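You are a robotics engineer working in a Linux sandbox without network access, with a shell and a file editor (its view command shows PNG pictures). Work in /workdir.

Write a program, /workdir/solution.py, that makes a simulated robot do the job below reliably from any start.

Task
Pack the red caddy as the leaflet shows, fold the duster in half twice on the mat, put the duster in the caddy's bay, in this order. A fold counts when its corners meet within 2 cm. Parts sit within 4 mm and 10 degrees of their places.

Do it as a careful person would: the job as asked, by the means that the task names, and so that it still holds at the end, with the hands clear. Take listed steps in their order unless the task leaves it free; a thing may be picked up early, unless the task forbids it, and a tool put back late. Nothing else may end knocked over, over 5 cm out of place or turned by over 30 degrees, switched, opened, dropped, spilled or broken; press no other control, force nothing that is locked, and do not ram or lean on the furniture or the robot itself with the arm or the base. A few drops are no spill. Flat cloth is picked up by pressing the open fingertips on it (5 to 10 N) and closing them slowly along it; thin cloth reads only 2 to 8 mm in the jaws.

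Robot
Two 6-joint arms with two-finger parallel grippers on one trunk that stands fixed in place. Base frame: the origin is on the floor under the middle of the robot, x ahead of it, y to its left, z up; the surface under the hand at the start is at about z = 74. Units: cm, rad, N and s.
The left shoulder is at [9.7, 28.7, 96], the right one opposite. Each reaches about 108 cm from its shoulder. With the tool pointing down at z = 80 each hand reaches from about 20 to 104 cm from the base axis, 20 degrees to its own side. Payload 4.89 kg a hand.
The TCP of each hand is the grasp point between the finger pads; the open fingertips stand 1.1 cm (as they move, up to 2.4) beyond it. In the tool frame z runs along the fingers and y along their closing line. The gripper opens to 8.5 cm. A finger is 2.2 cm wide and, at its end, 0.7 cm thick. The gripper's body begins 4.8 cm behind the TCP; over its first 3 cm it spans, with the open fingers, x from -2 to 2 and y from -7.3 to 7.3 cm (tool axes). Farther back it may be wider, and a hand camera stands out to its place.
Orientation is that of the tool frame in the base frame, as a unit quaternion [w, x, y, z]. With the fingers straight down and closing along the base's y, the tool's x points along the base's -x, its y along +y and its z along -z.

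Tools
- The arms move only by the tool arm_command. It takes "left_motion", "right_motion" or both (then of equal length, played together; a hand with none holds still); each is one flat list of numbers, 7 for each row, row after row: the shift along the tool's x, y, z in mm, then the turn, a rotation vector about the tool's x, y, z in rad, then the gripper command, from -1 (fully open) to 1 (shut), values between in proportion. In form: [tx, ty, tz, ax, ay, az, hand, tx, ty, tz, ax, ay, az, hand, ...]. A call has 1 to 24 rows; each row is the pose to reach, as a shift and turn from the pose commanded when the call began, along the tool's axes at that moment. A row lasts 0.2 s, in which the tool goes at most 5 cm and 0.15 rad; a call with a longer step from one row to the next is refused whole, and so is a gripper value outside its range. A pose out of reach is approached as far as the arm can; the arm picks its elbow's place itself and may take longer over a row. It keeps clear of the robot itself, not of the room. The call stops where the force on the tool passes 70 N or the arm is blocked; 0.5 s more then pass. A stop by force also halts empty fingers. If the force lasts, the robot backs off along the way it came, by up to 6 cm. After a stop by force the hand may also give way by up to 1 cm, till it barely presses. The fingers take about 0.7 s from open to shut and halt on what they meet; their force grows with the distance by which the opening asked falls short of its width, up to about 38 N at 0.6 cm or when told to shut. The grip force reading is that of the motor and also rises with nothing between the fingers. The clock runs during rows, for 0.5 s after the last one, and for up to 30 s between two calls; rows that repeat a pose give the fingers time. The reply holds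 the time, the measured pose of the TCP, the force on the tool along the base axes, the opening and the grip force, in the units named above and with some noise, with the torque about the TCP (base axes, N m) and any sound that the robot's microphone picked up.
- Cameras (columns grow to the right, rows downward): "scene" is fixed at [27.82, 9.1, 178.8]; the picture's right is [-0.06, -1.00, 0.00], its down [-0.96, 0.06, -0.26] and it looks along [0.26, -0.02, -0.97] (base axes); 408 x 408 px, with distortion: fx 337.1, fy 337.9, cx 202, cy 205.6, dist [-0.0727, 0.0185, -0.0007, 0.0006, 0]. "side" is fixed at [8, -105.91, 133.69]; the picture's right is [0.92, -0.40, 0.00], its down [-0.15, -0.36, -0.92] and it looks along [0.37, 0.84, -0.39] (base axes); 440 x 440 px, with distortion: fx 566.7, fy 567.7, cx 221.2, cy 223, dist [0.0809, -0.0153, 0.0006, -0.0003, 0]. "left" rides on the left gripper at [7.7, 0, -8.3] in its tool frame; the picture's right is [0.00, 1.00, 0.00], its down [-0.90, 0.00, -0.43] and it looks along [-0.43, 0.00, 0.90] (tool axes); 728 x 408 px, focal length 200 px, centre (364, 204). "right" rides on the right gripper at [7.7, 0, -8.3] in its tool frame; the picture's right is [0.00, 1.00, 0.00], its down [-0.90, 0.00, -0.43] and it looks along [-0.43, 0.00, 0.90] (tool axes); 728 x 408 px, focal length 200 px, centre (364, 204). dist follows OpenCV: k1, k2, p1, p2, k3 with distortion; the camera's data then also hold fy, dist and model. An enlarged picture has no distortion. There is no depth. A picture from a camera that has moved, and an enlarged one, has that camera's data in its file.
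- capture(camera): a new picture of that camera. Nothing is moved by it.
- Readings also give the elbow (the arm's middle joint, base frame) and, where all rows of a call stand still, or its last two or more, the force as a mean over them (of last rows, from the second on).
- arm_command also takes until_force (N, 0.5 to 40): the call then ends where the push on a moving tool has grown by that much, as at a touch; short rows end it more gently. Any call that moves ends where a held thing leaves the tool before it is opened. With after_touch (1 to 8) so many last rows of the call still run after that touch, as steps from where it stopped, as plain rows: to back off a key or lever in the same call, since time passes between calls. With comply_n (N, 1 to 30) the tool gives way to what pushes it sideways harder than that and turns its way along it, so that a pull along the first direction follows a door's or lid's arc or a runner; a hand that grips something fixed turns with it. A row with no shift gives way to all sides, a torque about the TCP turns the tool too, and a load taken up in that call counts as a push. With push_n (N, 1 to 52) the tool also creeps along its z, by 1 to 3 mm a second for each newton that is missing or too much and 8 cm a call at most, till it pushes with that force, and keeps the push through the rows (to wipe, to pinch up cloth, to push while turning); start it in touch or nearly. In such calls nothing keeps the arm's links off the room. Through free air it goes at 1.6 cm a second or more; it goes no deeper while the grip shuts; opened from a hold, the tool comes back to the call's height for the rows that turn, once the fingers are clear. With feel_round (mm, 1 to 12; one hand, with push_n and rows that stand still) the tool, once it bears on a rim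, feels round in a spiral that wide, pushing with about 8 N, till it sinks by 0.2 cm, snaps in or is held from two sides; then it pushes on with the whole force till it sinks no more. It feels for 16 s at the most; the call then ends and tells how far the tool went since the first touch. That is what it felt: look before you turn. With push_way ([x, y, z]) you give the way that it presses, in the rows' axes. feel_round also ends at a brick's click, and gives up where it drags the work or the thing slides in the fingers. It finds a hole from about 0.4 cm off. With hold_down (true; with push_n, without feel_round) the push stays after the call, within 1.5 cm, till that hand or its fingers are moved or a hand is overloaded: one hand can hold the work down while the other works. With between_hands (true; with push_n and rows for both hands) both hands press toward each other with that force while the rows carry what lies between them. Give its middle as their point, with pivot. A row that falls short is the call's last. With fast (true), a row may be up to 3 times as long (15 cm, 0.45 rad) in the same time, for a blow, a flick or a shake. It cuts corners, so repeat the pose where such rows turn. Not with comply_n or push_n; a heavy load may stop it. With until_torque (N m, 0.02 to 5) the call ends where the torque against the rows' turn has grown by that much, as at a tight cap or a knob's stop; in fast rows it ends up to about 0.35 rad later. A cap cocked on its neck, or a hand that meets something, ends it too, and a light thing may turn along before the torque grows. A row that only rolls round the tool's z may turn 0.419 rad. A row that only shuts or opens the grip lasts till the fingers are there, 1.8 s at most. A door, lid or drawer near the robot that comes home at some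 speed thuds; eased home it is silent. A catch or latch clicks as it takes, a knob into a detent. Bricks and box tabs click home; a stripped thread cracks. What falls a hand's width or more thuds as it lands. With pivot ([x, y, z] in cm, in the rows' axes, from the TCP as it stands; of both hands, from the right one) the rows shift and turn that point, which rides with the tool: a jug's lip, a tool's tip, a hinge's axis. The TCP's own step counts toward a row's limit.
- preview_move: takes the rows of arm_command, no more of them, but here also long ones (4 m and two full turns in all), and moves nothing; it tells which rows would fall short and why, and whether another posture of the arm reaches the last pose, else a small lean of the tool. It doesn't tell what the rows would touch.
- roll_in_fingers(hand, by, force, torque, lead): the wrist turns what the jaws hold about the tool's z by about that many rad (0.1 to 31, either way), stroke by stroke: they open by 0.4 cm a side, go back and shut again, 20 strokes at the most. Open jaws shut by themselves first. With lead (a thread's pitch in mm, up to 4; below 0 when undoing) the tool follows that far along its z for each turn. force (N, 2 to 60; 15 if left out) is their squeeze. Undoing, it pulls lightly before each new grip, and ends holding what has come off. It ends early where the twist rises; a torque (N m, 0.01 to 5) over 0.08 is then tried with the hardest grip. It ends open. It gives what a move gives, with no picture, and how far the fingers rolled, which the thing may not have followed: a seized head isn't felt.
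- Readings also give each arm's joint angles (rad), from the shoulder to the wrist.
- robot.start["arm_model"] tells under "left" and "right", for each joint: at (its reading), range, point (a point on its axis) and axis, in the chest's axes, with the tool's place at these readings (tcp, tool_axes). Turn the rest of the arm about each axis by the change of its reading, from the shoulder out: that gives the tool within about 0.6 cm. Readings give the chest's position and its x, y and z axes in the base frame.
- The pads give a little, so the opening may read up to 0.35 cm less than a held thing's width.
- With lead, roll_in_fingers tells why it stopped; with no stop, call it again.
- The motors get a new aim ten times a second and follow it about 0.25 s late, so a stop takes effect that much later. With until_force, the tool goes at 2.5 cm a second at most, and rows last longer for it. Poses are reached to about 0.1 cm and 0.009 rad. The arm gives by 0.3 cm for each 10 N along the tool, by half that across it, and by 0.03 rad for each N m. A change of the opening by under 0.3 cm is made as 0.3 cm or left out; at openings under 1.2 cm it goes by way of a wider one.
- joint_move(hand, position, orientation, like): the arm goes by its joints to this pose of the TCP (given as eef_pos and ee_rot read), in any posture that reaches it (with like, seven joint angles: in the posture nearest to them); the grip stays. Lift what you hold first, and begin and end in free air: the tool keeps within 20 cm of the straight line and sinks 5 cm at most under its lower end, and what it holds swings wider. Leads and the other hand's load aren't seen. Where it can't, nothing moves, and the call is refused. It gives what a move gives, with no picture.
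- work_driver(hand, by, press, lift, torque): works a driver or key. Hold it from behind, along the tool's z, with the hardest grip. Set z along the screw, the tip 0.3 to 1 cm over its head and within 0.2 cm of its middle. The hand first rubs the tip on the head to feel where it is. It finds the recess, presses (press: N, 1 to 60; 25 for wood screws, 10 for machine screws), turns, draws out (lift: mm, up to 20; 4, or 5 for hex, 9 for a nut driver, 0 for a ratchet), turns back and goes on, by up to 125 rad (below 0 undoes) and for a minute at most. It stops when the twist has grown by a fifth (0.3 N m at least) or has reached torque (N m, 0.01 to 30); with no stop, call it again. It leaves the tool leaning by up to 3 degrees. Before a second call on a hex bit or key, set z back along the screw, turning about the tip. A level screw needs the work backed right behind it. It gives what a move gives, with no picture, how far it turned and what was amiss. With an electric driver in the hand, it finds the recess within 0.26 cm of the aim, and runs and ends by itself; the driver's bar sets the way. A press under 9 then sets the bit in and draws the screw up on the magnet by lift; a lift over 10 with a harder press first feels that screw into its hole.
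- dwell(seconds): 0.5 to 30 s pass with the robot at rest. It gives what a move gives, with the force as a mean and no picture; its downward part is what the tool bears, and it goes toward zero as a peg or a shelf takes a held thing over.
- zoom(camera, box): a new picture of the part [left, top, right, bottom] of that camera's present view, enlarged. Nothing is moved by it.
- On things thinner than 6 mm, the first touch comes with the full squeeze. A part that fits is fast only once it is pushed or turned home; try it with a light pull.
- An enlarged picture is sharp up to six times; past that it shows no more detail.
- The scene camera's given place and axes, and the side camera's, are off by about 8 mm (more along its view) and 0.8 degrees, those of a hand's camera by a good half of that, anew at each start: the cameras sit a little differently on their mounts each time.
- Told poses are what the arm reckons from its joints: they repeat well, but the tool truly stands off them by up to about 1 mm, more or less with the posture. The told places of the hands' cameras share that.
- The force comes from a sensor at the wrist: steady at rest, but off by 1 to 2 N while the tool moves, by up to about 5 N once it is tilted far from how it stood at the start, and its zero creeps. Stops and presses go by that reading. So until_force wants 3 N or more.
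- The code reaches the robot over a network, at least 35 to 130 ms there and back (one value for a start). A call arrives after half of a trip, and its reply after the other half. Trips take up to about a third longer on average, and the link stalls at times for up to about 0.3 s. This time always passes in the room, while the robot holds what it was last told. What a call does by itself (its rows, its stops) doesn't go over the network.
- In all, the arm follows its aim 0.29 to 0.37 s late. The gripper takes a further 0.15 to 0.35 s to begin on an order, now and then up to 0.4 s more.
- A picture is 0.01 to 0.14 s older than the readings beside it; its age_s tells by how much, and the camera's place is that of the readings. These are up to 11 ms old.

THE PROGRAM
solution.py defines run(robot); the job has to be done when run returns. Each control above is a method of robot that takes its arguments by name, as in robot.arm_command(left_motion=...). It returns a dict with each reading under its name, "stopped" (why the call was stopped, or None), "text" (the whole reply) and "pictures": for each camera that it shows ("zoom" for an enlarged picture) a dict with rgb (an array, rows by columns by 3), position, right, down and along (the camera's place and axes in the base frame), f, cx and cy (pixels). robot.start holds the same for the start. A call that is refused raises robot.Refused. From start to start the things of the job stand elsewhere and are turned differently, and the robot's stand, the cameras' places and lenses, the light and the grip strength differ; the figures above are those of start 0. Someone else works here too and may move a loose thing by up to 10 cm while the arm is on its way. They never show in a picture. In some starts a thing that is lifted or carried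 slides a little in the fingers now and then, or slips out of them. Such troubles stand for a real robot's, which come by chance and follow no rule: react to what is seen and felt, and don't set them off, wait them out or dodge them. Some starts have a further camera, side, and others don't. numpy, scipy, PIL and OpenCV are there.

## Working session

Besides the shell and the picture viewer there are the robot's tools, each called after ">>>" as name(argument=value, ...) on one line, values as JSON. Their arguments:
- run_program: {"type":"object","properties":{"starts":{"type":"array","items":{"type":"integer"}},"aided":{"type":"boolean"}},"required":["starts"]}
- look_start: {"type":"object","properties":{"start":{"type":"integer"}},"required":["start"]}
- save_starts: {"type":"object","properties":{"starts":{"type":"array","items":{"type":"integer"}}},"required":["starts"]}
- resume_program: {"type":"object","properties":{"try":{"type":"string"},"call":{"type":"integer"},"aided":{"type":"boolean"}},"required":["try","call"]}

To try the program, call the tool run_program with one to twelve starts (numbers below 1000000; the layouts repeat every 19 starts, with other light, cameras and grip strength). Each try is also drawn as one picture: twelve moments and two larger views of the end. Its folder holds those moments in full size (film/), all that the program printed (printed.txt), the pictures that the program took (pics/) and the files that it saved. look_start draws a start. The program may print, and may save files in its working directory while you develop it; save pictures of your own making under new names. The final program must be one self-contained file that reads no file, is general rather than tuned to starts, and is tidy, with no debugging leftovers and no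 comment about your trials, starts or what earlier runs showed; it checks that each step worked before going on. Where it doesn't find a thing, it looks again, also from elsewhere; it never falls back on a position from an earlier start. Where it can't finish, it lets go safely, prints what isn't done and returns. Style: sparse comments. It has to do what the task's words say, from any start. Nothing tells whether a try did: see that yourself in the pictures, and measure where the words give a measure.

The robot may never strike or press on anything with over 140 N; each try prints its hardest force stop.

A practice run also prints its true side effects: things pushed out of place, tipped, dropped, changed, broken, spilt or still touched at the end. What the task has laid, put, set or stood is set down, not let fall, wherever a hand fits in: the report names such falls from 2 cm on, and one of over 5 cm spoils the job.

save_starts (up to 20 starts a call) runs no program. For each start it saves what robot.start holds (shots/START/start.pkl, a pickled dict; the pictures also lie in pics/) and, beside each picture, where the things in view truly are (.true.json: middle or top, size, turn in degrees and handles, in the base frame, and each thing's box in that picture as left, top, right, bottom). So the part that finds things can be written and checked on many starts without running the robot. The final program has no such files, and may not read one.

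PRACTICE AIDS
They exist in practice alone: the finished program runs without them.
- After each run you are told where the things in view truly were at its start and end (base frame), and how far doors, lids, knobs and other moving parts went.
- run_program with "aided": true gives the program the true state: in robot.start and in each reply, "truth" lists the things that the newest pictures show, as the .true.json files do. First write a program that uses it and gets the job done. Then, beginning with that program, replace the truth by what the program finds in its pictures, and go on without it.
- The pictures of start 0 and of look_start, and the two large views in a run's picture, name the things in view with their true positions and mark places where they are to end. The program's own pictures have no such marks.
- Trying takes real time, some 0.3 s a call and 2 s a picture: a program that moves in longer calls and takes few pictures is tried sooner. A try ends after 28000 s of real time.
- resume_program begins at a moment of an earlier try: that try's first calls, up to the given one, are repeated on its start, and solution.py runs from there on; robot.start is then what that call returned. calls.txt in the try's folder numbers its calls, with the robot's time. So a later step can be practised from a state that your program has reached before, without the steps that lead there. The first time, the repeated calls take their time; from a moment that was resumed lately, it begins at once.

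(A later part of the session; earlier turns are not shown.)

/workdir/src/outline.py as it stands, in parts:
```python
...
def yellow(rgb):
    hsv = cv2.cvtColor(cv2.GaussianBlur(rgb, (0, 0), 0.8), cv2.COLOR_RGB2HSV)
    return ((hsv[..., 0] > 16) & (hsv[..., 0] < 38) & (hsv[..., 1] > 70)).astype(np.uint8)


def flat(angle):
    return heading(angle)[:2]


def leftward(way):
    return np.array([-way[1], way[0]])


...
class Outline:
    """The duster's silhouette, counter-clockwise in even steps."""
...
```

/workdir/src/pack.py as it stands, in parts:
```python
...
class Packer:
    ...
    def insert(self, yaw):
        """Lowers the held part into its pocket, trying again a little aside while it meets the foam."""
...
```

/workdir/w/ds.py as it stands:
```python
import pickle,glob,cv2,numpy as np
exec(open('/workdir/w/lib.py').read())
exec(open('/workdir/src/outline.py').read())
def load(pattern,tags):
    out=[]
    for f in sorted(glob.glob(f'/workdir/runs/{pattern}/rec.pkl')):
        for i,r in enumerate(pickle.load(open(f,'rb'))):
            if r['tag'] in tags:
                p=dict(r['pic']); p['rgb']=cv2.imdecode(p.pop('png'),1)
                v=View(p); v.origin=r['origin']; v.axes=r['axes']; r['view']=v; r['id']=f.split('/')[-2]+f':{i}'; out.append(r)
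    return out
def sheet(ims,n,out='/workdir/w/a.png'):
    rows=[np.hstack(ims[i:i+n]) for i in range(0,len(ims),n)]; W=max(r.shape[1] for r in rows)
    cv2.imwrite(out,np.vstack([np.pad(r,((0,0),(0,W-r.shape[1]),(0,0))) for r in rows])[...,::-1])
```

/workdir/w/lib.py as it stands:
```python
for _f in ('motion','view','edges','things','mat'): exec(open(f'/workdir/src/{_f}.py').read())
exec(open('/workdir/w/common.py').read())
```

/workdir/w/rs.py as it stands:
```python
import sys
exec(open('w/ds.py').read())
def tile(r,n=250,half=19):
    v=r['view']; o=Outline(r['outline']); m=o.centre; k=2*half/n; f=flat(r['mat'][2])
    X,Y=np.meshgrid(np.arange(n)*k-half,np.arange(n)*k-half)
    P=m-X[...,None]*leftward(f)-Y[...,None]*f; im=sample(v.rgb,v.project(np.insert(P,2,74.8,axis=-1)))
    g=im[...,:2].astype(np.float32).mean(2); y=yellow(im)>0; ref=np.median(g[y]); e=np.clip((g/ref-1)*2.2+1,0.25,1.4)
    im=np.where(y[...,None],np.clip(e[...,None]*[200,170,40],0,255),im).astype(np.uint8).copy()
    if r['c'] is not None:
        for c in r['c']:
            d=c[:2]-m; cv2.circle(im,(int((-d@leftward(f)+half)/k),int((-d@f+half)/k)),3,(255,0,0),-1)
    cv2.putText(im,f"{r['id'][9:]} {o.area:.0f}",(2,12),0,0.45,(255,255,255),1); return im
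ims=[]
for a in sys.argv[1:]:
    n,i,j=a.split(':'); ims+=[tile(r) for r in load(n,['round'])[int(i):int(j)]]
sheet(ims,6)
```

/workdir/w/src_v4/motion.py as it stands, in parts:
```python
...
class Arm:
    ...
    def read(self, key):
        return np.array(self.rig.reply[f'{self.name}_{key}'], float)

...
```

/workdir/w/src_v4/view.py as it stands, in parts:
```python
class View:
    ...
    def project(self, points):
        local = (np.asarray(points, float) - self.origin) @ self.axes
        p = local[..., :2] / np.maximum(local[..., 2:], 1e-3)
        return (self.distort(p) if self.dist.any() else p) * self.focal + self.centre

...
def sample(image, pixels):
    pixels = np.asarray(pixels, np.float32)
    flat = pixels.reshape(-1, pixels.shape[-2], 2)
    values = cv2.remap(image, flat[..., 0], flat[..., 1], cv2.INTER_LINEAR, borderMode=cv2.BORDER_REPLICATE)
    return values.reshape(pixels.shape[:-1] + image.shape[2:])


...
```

View /workdir/w/a.png

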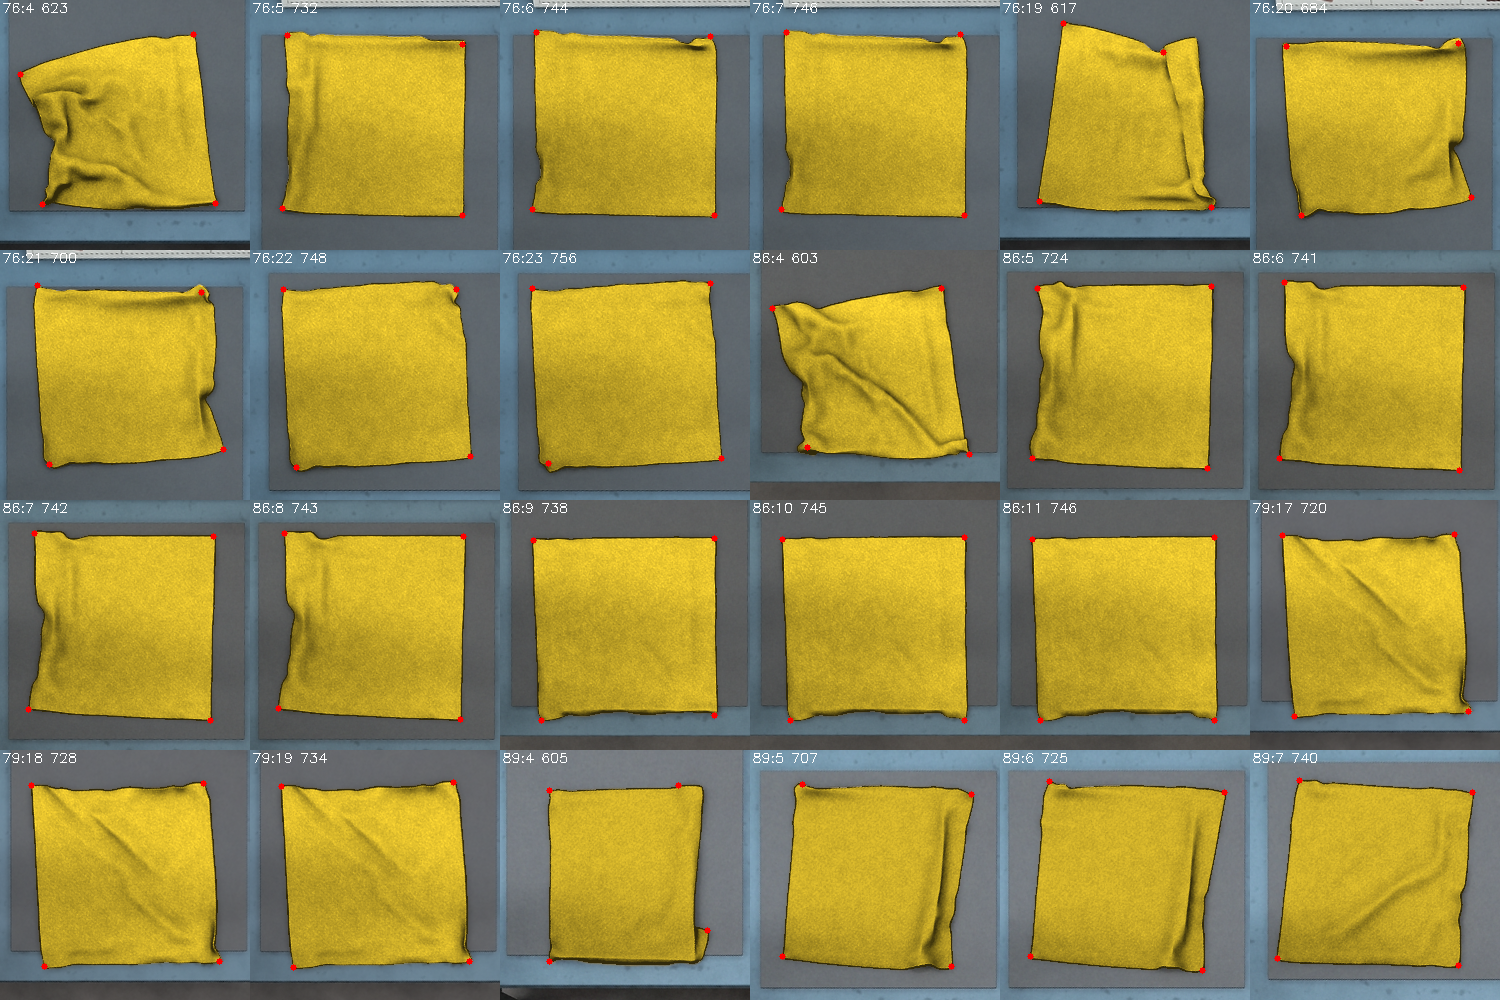

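```bash
cd /workdir; python3 w/rs.py 117_start87:1:13 117_start79:1:13; for s in 87 79; do grep "pinch\|^  tip\|^  flank\|^  fetch" runs/117_start$s/log.txt | head -26 | tr -d '\n' | sed 's/  tip/\ntip/g; s/  flank/\nflank/g' | cut -c1-120; echo; done
```

```text
  fetch   pinch left 5.5 w 0.41 [(2, [-1.1, 1.7, 1.1])]
tip   pinch left 4.2 w 0.41 [(0, [-1.6, -0.1, -0.9])]
tip   pinch left 4.2 w 0.24 [(2, [-0.4, -0.0, 0.0])]
flank   pinch left 6.0 w 0.53 [(3, [3.3, 3.1, 1.9])]
tip   pinch left 4.2 w 0.29 [(0, [-2.1, 0.1, -1.6])]
tip   pinch left 4.2 w 0.36 [(2, [0.8, -0.0, 0.1])]
flank   pinch left 6.0 w 0.24 [(3, [-2.7, 1.1, 2.5])]
tip   pinch left 4.2 w 0.41 [(1, [-4.2, -1.8, -1.5]), (2, [-2.2, 0.1, 0.1])]
tip   pinch left 4.2 w 0.29 [(0, [-2.1, -0.0, -0.2])]
flank   pinch left 6.0 w 0.48 [(1, [4.4, 1.2, -1.1]), (3, [2.9, -0.1, 0.3])]
tip   pinch left 4.2 w 0.43 [(0, [2.6, -3.4, 1.9]), (2, [0.8, 0.0, -1.5])]
tip   pinch left 4.2 w 0.29 [(0, [-2.0, 0.2, -0.4])]
flank   pinch left 6.0 w 0.29 [(1, [2.7, -1.0, -3.0])]

  fetch   pinch left 5.5 w 0.32 [(2, [-0.3, 1.7, 0.9])]
tip   pinch left 4.2 w 0.44 [(0, [1.0, 0.1, 0.6])]
tip   pinch left 4.2 w 0.32 [(2, [-2.3, -0.3, -0.8])]
flank   pinch left 6.0 w 0.24 [(3, [-3.5, -1.5, -2.0])]
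tip   pinch left 4.2 w 0.72 [(0, [1.2, -0.2, -1.1]), (2, [0.0, 1.5, 0.0])]
tip   pinch right 4.2 w 0.4 [(3, [-1.5, -1.8, -0.8])]
flank   pinch left 6.0 w 0.4 [(2, [4.5, 0.6, 1.0])]
tip   pinch left 4.2 w 0.4 [(0, [1.7, -4.1, 0.8]), (3, [-0.9, -0.1, -1.8])]
tip   pinch left 4.2 w 0.48 [(1, [-1.3, -0.1, -0.5])]
flank   pinch left 6.0 w 0.28 [(0, [-2.8, 2.3, 1.0]), (2, [-3.9, -0.4, 0.3])]
tip   pinch left 4.2 w 0.2 [(3, [-1.8, 0.1, -3.1])]
tip   pinch left 4.2 w 0.36 [(1, [-2.4, -0.1, 0.1])]
flank   pinch left 6.0 w 0.4 [(2, [-3.2, 0.7, 0.4])]
```

View /workdir/w/a.png

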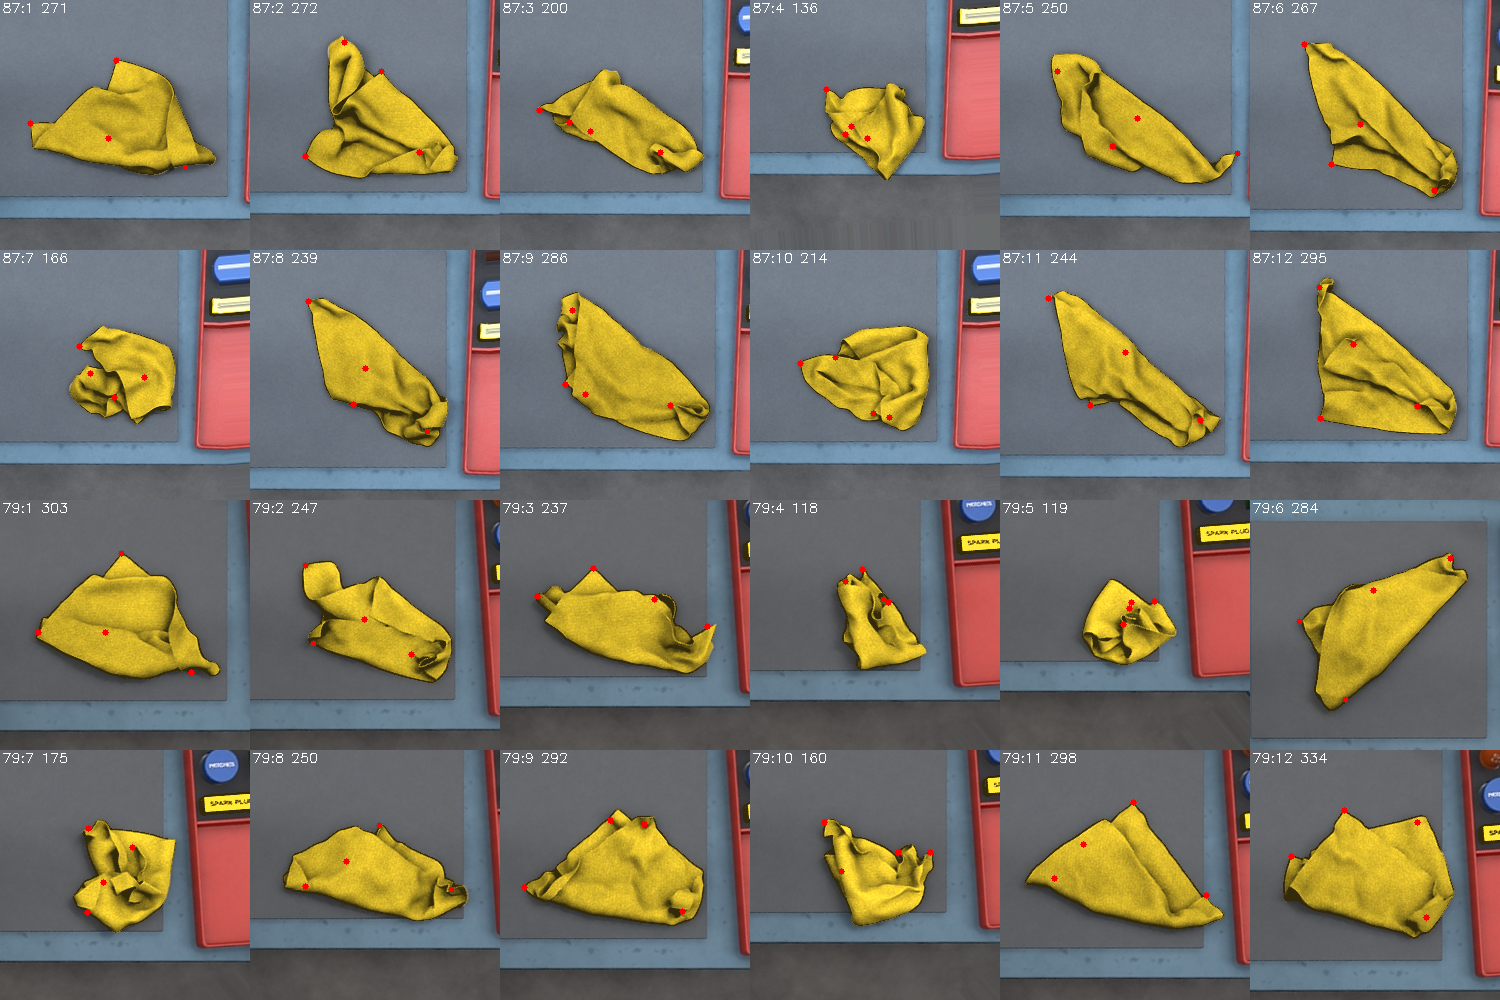

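```bash
cd /workdir; cat > w/st.py <<'E'
import sys
exec(open('w/ds.py').read())
def tile(r,W=330,H=200,k=0.1):
    v=r['view']; o=Outline(r['outline']); m=o.centre; f=flat(0.75*np.pi); on=leftward(f)
    X,Y=np.meshgrid((np.arange(W)-W/2)*k,(np.arange(H)-H/2)*k)
    P=m+X[...,None]*on+Y[...,None]*f; im=sample(v.rgb,v.project(np.insert(P,2,74.9,axis=-1)))
    g=im[...,:2].astype(np.float32).mean(2); y=yellow(im)>0; ref=np.median(g[y]); e=np.clip((g/ref-1)*3+1,0.25,1.4)
    im=np.where(y[...,None],np.clip(e[...,None]*[180,180,180],0,255),0).astype(np.uint8).copy()
    if r['c'] is not None:
        for i,c in enumerate(r['c']):
            d=c[:2]-m; cv2.circle(im,(int(d@on/k+W/2),int(d@f/k+H/2)),2,dict(Tb=(255,0,0),Bb=(0,255,255),Ba=(0,0,255),Ta=(255,0,255))[r['names'][i]],-1)
    cv2.putText(im,f"{r['id'][9:]} {o.area:.0f}",(2,H-4),0,0.45,(255,255,0),1); return im
ims=[]
for d in sorted(glob.glob('runs/'+sys.argv[1])):
    R=load(d[5:],['strip','packet','round'])
    for i,r in enumerate(R):
        last=i+1==len(R) or R[i+1]['tag']!=r['tag']; first=R[i-1]['tag']!=r['tag']
        if (r['tag']=='strip' and (first or last)) or (r['tag']=='packet' and first): ims.append(tile(r))
sheet(ims,6 if len(ims)>25 else 5)
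E
python3 w/st.py '117_*'
```

```text
(no output)
```

View /workdir/w/a.png

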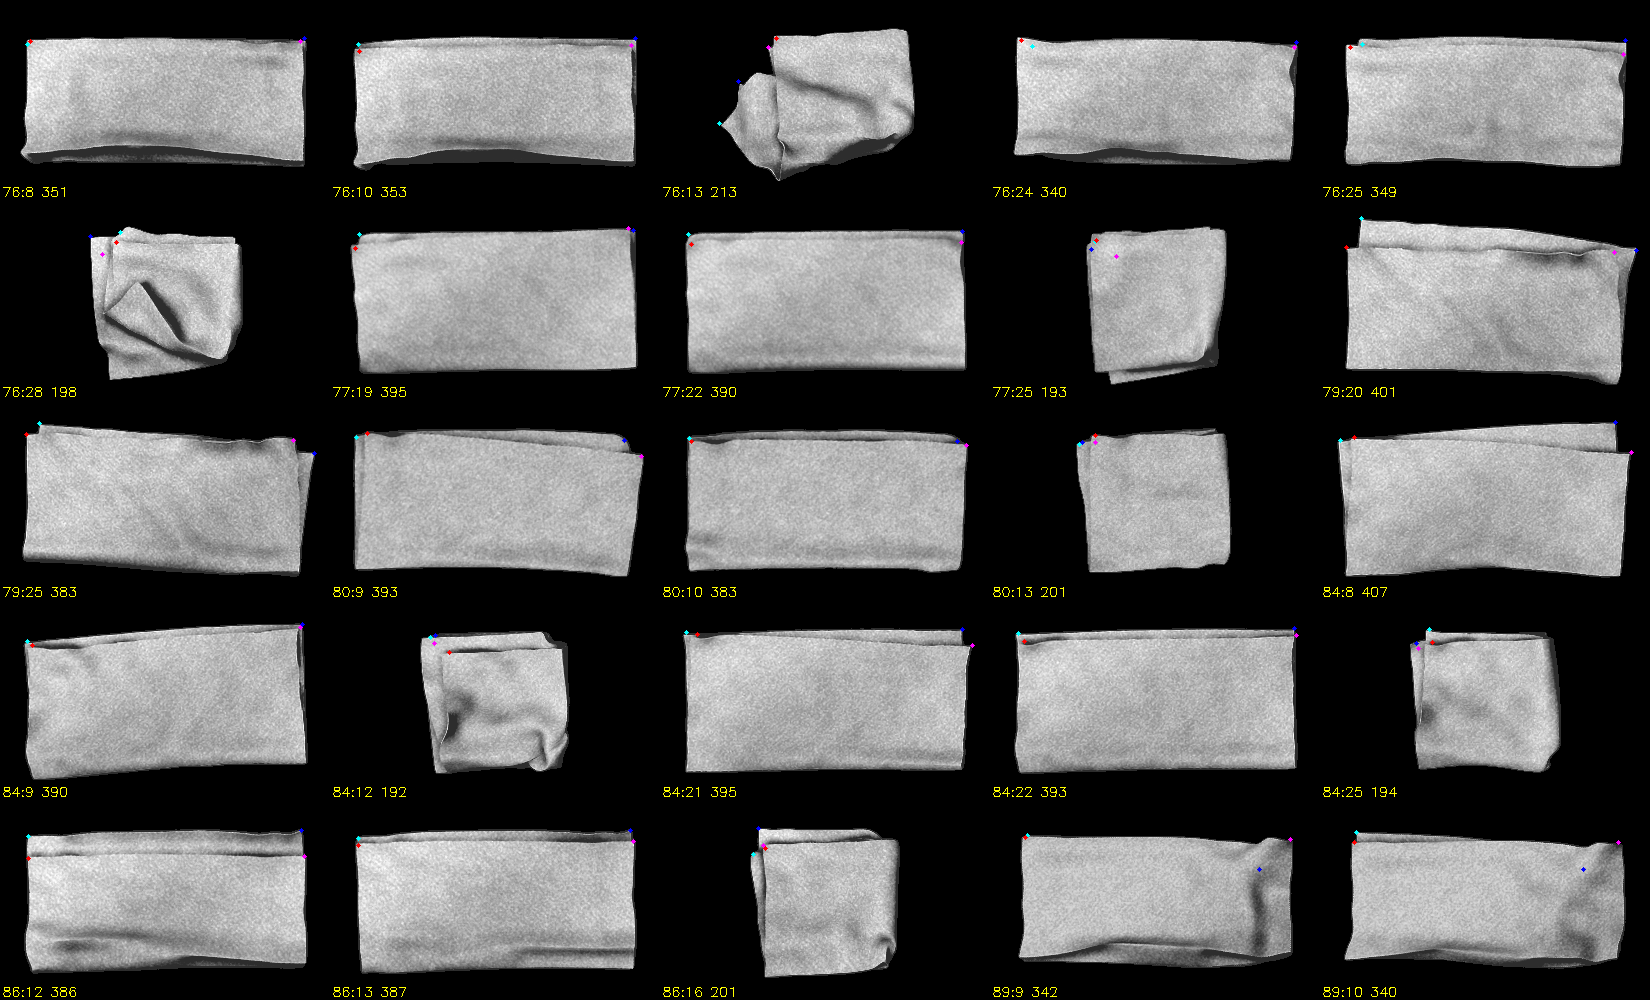

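```bash
cd /workdir; for s in 76 77 80 84 86 89; do echo == $s; grep -A3 "^FLAT\|gathered" runs/117_start$s/log.txt | grep "ridge\|hang\|laid\|STOP\|gath" | cut -c1-110; done; grep -A12 "T2.1\|PACKET 201" runs/117_start80/log.txt | tail -8 | cut -c1-130; grep -B1 -A8 "in bay\|carry" runs/117_start80/log.txt | cut -c1-130| tail -6;  grep -A12 "^FLAT" runs/117_start86/log.txt | grep "STRIP\|PACK" | cut -c1-130
```

```text
== 76
   ridge [0.31, 0.59]
   hang t488 Ba(-13.9,14.9,5.1) Bb(12.8,12.4,6.2) Ta(-13.4,15.0,5.6) Tb(13.4,17.7,5.7) [0.7, 5.4]
   laid [0.31, 0.35] t495 Ba(-13.8,4.4,0.1) Bb(13.8,3.7,0.6) Ta(-13.5,4.1,0.3) Tb(13.7,4.1,1.1) [0.5, 0.7]
  gathered [0.27, 0.2] t550 Ba(-13.6,4.1,0.8) Bb(10.9,2.7,1.5) Ta(-14.0,2.8,0.1) Tb(9.6,2.5,1.2) [1.4, 1.6]
   ridge [0.27, 0.2]
   hang t556 Ba(9.1,0.0,2.3) Bb(12.3,-4.0,0.1) Ta(12.5,2.7,3.8) Tb(14.9,3.8,4.7) 9.4
   laid [0.27, 0.2] t562 Ba(5.9,-0.4,0.1) Bb(7.8,-4.5,0.1) Ta(2.8,2.9,1.0) Tb(2.0,3.9,1.5) 10.4
   ridge [0.51, 0.31]
   hang t867 Ba(-14.0,14.5,5.1) Bb(11.7,13.3,6.0) Ta(-13.6,15.4,6.1) Tb(13.5,15.3,5.3) [1.4, 2.8]
   laid [0.27, 0.27] t874 Ba(-14.0,4.0,0.1) Bb(12.3,3.7,0.1) Ta(-13.9,3.6,0.3) Tb(13.4,4.3,1.5) [0.5, 1.9]
  gathered [0.74, 0.47] t914 Ba(-12.6,5.1,0.3) Bb(8.3,4.7,0.1) Ta(-13.3,2.7,0.1) Tb(8.3,3.7,1.1) [1.4, 2.5]
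   ridge [0.74, 0.47]
   hang t920 Ba(10.6,5.5,2.6) Bb(12.4,5.8,6.0) Ta(11.3,2.7,3.9) Tb(14.4,5.0,5.4) 4.7
   laid [0.27, 0.39] t927 Ba(3.8,5.6,0.1) Bb(0.7,5.9,0.1) Ta(2.5,3.7,0.2) Tb(1.0,4.9,1.4) 3.1
== 77
   ridge [0.63, 0.53]
   hang t881 Ba(-13.7,15.3,4.0) Bb(12.2,12.4,5.5) Ta(-12.7,15.1,4.5) Tb(14.3,14.8,5.3) [1.1, 3.2]
   laid [0.24, 0.24] t888 Ba(-13.5,5.7,0.4) Bb(13.9,5.3,0.1) Ta(-13.0,5.9,0.4) Tb(14.3,3.9,1.6) [0.6, 2.1]
  gathered [0.32, 0.38] t959 Ba(-12.7,6.1,0.7) Bb(9.3,5.4,0.1) Ta(-13.1,4.9,0.2) Tb(8.8,4.9,1.2) [1.3, 1.3]
   ridge [0.32, 0.38]
   hang t965 Ba(11.3,4.9,4.4) Bb(11.9,5.4,5.4) Ta(11.8,2.8,5.0) Tb(14.4,5.7,5.5) 3.9
   laid [0.28, 0.35] t972 Ba(1.7,4.5,0.4) Bb(1.5,5.5,0.1) Ta(-0.7,4.1,0.9) Tb(1.3,5.7,2.5) 3.0
== 80
   ridge [0.31, 1.01]
   hang t581 Ba(-12.9,15.4,4.0) Bb(13.9,16.2,4.4) Ta(-13.9,15.3,5.4) Tb(13.4,17.4,4.2) [1.3, 1.7]
   laid [0.25, 0.28] t588 Ba(-13.0,4.9,1.0) Bb(13.9,5.2,0.9) Ta(-14.7,3.4,0.1) Tb(12.8,5.5,1.2) [1.2, 2.5]
  gathered [0.39, 1.01] t627 Ba(-12.4,5.3,1.0) Bb(9.1,5.7,0.5) Ta(-13.8,4.6,0.1) Tb(8.7,5.4,0.6) [0.5, 1.8]
   ridge [0.39, 1.01]
   hang t632 Ba(11.5,5.2,4.0) Bb(13.9,4.8,3.9) Ta(10.2,4.2,4.1) Tb(14.7,5.5,5.4) 4.9
   laid [0.31, 1.01] t639 Ba(2.4,5.2,0.6) Bb(2.8,5.0,1.9) Ta(1.2,5.1,1.3) Tb(1.4,5.8,2.1) 1.9
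== 84
   ridge [0.36, 0.27]
   hang t497 Ba(-12.5,13.5,3.1) Bb(14.1,15.1,4.1) Ta(-14.8,15.4,5.4) Tb(12.7,15.3,3.8) [1.4, 3.7]
   laid [0.27, 0.27] t504 Ba(-13.3,7.2,0.1) Bb(14.2,5.5,0.4) Ta(-14.8,4.1,0.3) Tb(12.8,5.7,0.7) [1.5, 3.5]
  gathered [0.44, 0.44] t546 Ba(-12.6,7.2,0.1) Bb(9.4,6.9,0.4) Ta(-12.4,6.7,0.6) Tb(8.4,5.0,0.6) [0.8, 2.1]
   ridge [0.44, 0.44]
   hang t552 Ba(12.2,5.0,4.7) Bb(15.0,4.7,4.3) Ta(9.9,4.1,4.7) Tb(14.4,2.8,6.1) 5.1
   laid [0.36, 0.41] t558 Ba(1.8,6.4,1.8) Bb(2.4,6.2,2.3) Ta(2.1,5.6,0.7) Tb(0.6,4.7,1.9) 2.3
   ridge [0.27, 1.0]
   hang t784 Ba(-12.9,13.4,4.1) Bb(13.8,14.4,3.7) Ta(-14.8,15.2,5.1) Tb(12.6,16.7,4.0) [2.6, 2.8]
   laid [0.27, 0.95] t791 Ba(-13.8,6.0,0.1) Bb(13.9,5.7,0.5) Ta(-14.8,4.5,0.4) Tb(12.7,5.6,1.2) [1.4, 1.9]
  gathered [0.65, 1.12] t832 Ba(-13.3,6.1,0.1) Bb(8.9,6.1,0.5) Ta(-13.8,5.5,0.4) Tb(8.7,4.9,1.1) [0.9, 1.4]
   ridge [0.65, 1.12]
   hang t837 Ba(13.9,5.5,4.1) Bb(13.5,6.7,4.8) Ta(11.3,5.0,3.8) Tb(15.0,5.1,5.6) 4.1
   laid [0.32, 0.92] t844 Ba(2.7,5.5,1.2) Bb(1.4,6.9,0.7) Ta(2.4,5.1,0.1) Tb(1.1,5.6,1.4) 2.2
== 86
   ridge [0.29, 0.31]
   hang t589 Ba(-13.3,15.5,3.7) Bb(13.5,13.4,4.2) Ta(-13.7,16.3,6.5) Tb(14.0,14.8,6.6) [2.8, 2.9]
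   laid [0.24, 0.31] t596 Ba(-13.2,5.4,1.1) Bb(14.0,4.9,0.6) Ta(-13.7,3.0,0.5) Tb(14.1,2.7,1.1) [2.2, 2.6]
  gathered [0.79, 0.79] t637 Ba(-12.8,5.9,0.5) Bb(9.5,4.2,0.8) Ta(-13.7,3.9,0.5) Tb(9.3,3.7,1.1) [0.6, 2.2]
   ridge [0.79, 0.79]
   hang t642 Ba(12.4,7.3,4.5) Bb(14.2,4.5,4.4) Ta(11.4,5.2,4.7) Tb(14.6,5.3,5.6) 3.3
   laid [0.29, 0.79] t649 Ba(2.0,7.2,0.3) Bb(2.6,4.5,1.3) Ta(1.5,5.6,0.1) Tb(1.5,5.2,1.8) 2.9
== 89
   ridge [0.78, 0.3]
   hang t530 Ba(-10.2,15.9,6.1) Bb(13.2,15.9,4.8) Ta(-13.6,16.2,5.1) Tb(13.7,16.6,5.4) [1.1, 3.5]
   laid [0.33, 0.3] t538 Ba(-10.3,1.3,1.5) Bb(12.9,5.0,0.1) Ta(-13.3,4.3,0.1) Tb(13.3,4.5,1.0) [1.1, 4.5]
   insets [0. 0. 0.] [0. 0. 0.] size 14.2 15.1
  PACKET 201 gap 0.0 excess 0.65 t646 Ba(2.6,5.1,0.7) Bb(2.9,5.0,2.2) Ta(1.4,5.1,1.2) Tb(1.4,5.8,2.2) 2.1
   caddy [-0.089 -0.27   0.002] 0.36
   carry 0.48
   caddy [ 0.002 -0.009  0.001] 0.34
  in bay -1.017466020277256
   insets [0.3 0.4 0.3] [1.3 1.  0.6] size 14.0 14.4
  PACKET 183 gap 1.5 excess 0.28 t672 Ba(6.0,6.2,0.0) Bb(6.5,5.8,0.9) Ta(5.5,6.1,0.2) Tb(5.1,6.1,1.2) 1.5
   caddy [-0.089 -0.27   0.002] 0.36
   carry 0.48
   caddy [ 0.002 -0.009  0.001] 0.34
  in bay -1.017466020277256
   insets [0.3 0.4 0.3] [1.3 1.  0.6] size 14.0 14.4
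  PACKET 183 gap 1.5 excess 0.28 t672 Ba(6.0,6.2,0.0) Bb(6.5,5.8,0.9) Ta(5.5,6.1,0.2) Tb(5.1,6.1,1.2) 1.5
  STRIP 386 bare [2.4 2.5 2.3] t603 Ba(-13.2,5.5,1.1) Bb(14.0,4.9,0.6) Ta(-13.6,2.9,0.6) Tb(14.0,2.8,1.0) [2.2, 2.7]
  STRIP 387 bare [1.1 1.2 0.9] t617 Ba(-13.2,5.7,0.9) Bb(14.0,4.9,0.8) Ta(-13.5,4.5,0.5) Tb(14.0,4.2,1.0) [0.7, 1.2]
  PACKET 201 gap 1.7 excess 1.12 t656 Ba(2.0,7.2,0.3) Bb(2.6,4.7,1.2) Ta(1.5,5.6,0.1) Tb(1.4,5.3,1.9) 2.8
```

```bash
cd /workdir; cat runs/117_start76/calls.txt | awk '$2>484 && $2<505' | tr '\n' ';'; ls runs/117_start76/pics | wc -l;  ls runs/117_start76/film; ls runs/117_start89/film
```

```text
263 488.2 s arm_command;264 493.7 s arm_command;265 495.2 s arm_command;266 497.2 s arm_command;267 501.5 s arm_command;268 501.6 s zoom;269 501.7 s zoom;270 504.5 s arm_command;198
00_0s.png
01_43s.png
02_81s.png
03_104s.png
04_152s.png
05_213s.png
06_300s.png
07_421s.png
08_590s.png
09_694s.png
10_811s.png
11_940s.png
00_0s.png
01_36s.png
02_77s.png
03_114s.png
04_162s.png
05_232s.png
06_292s.png
07_405s.png
08_559s.png
09_700s.png
10_825s.png
11_960s.png
```

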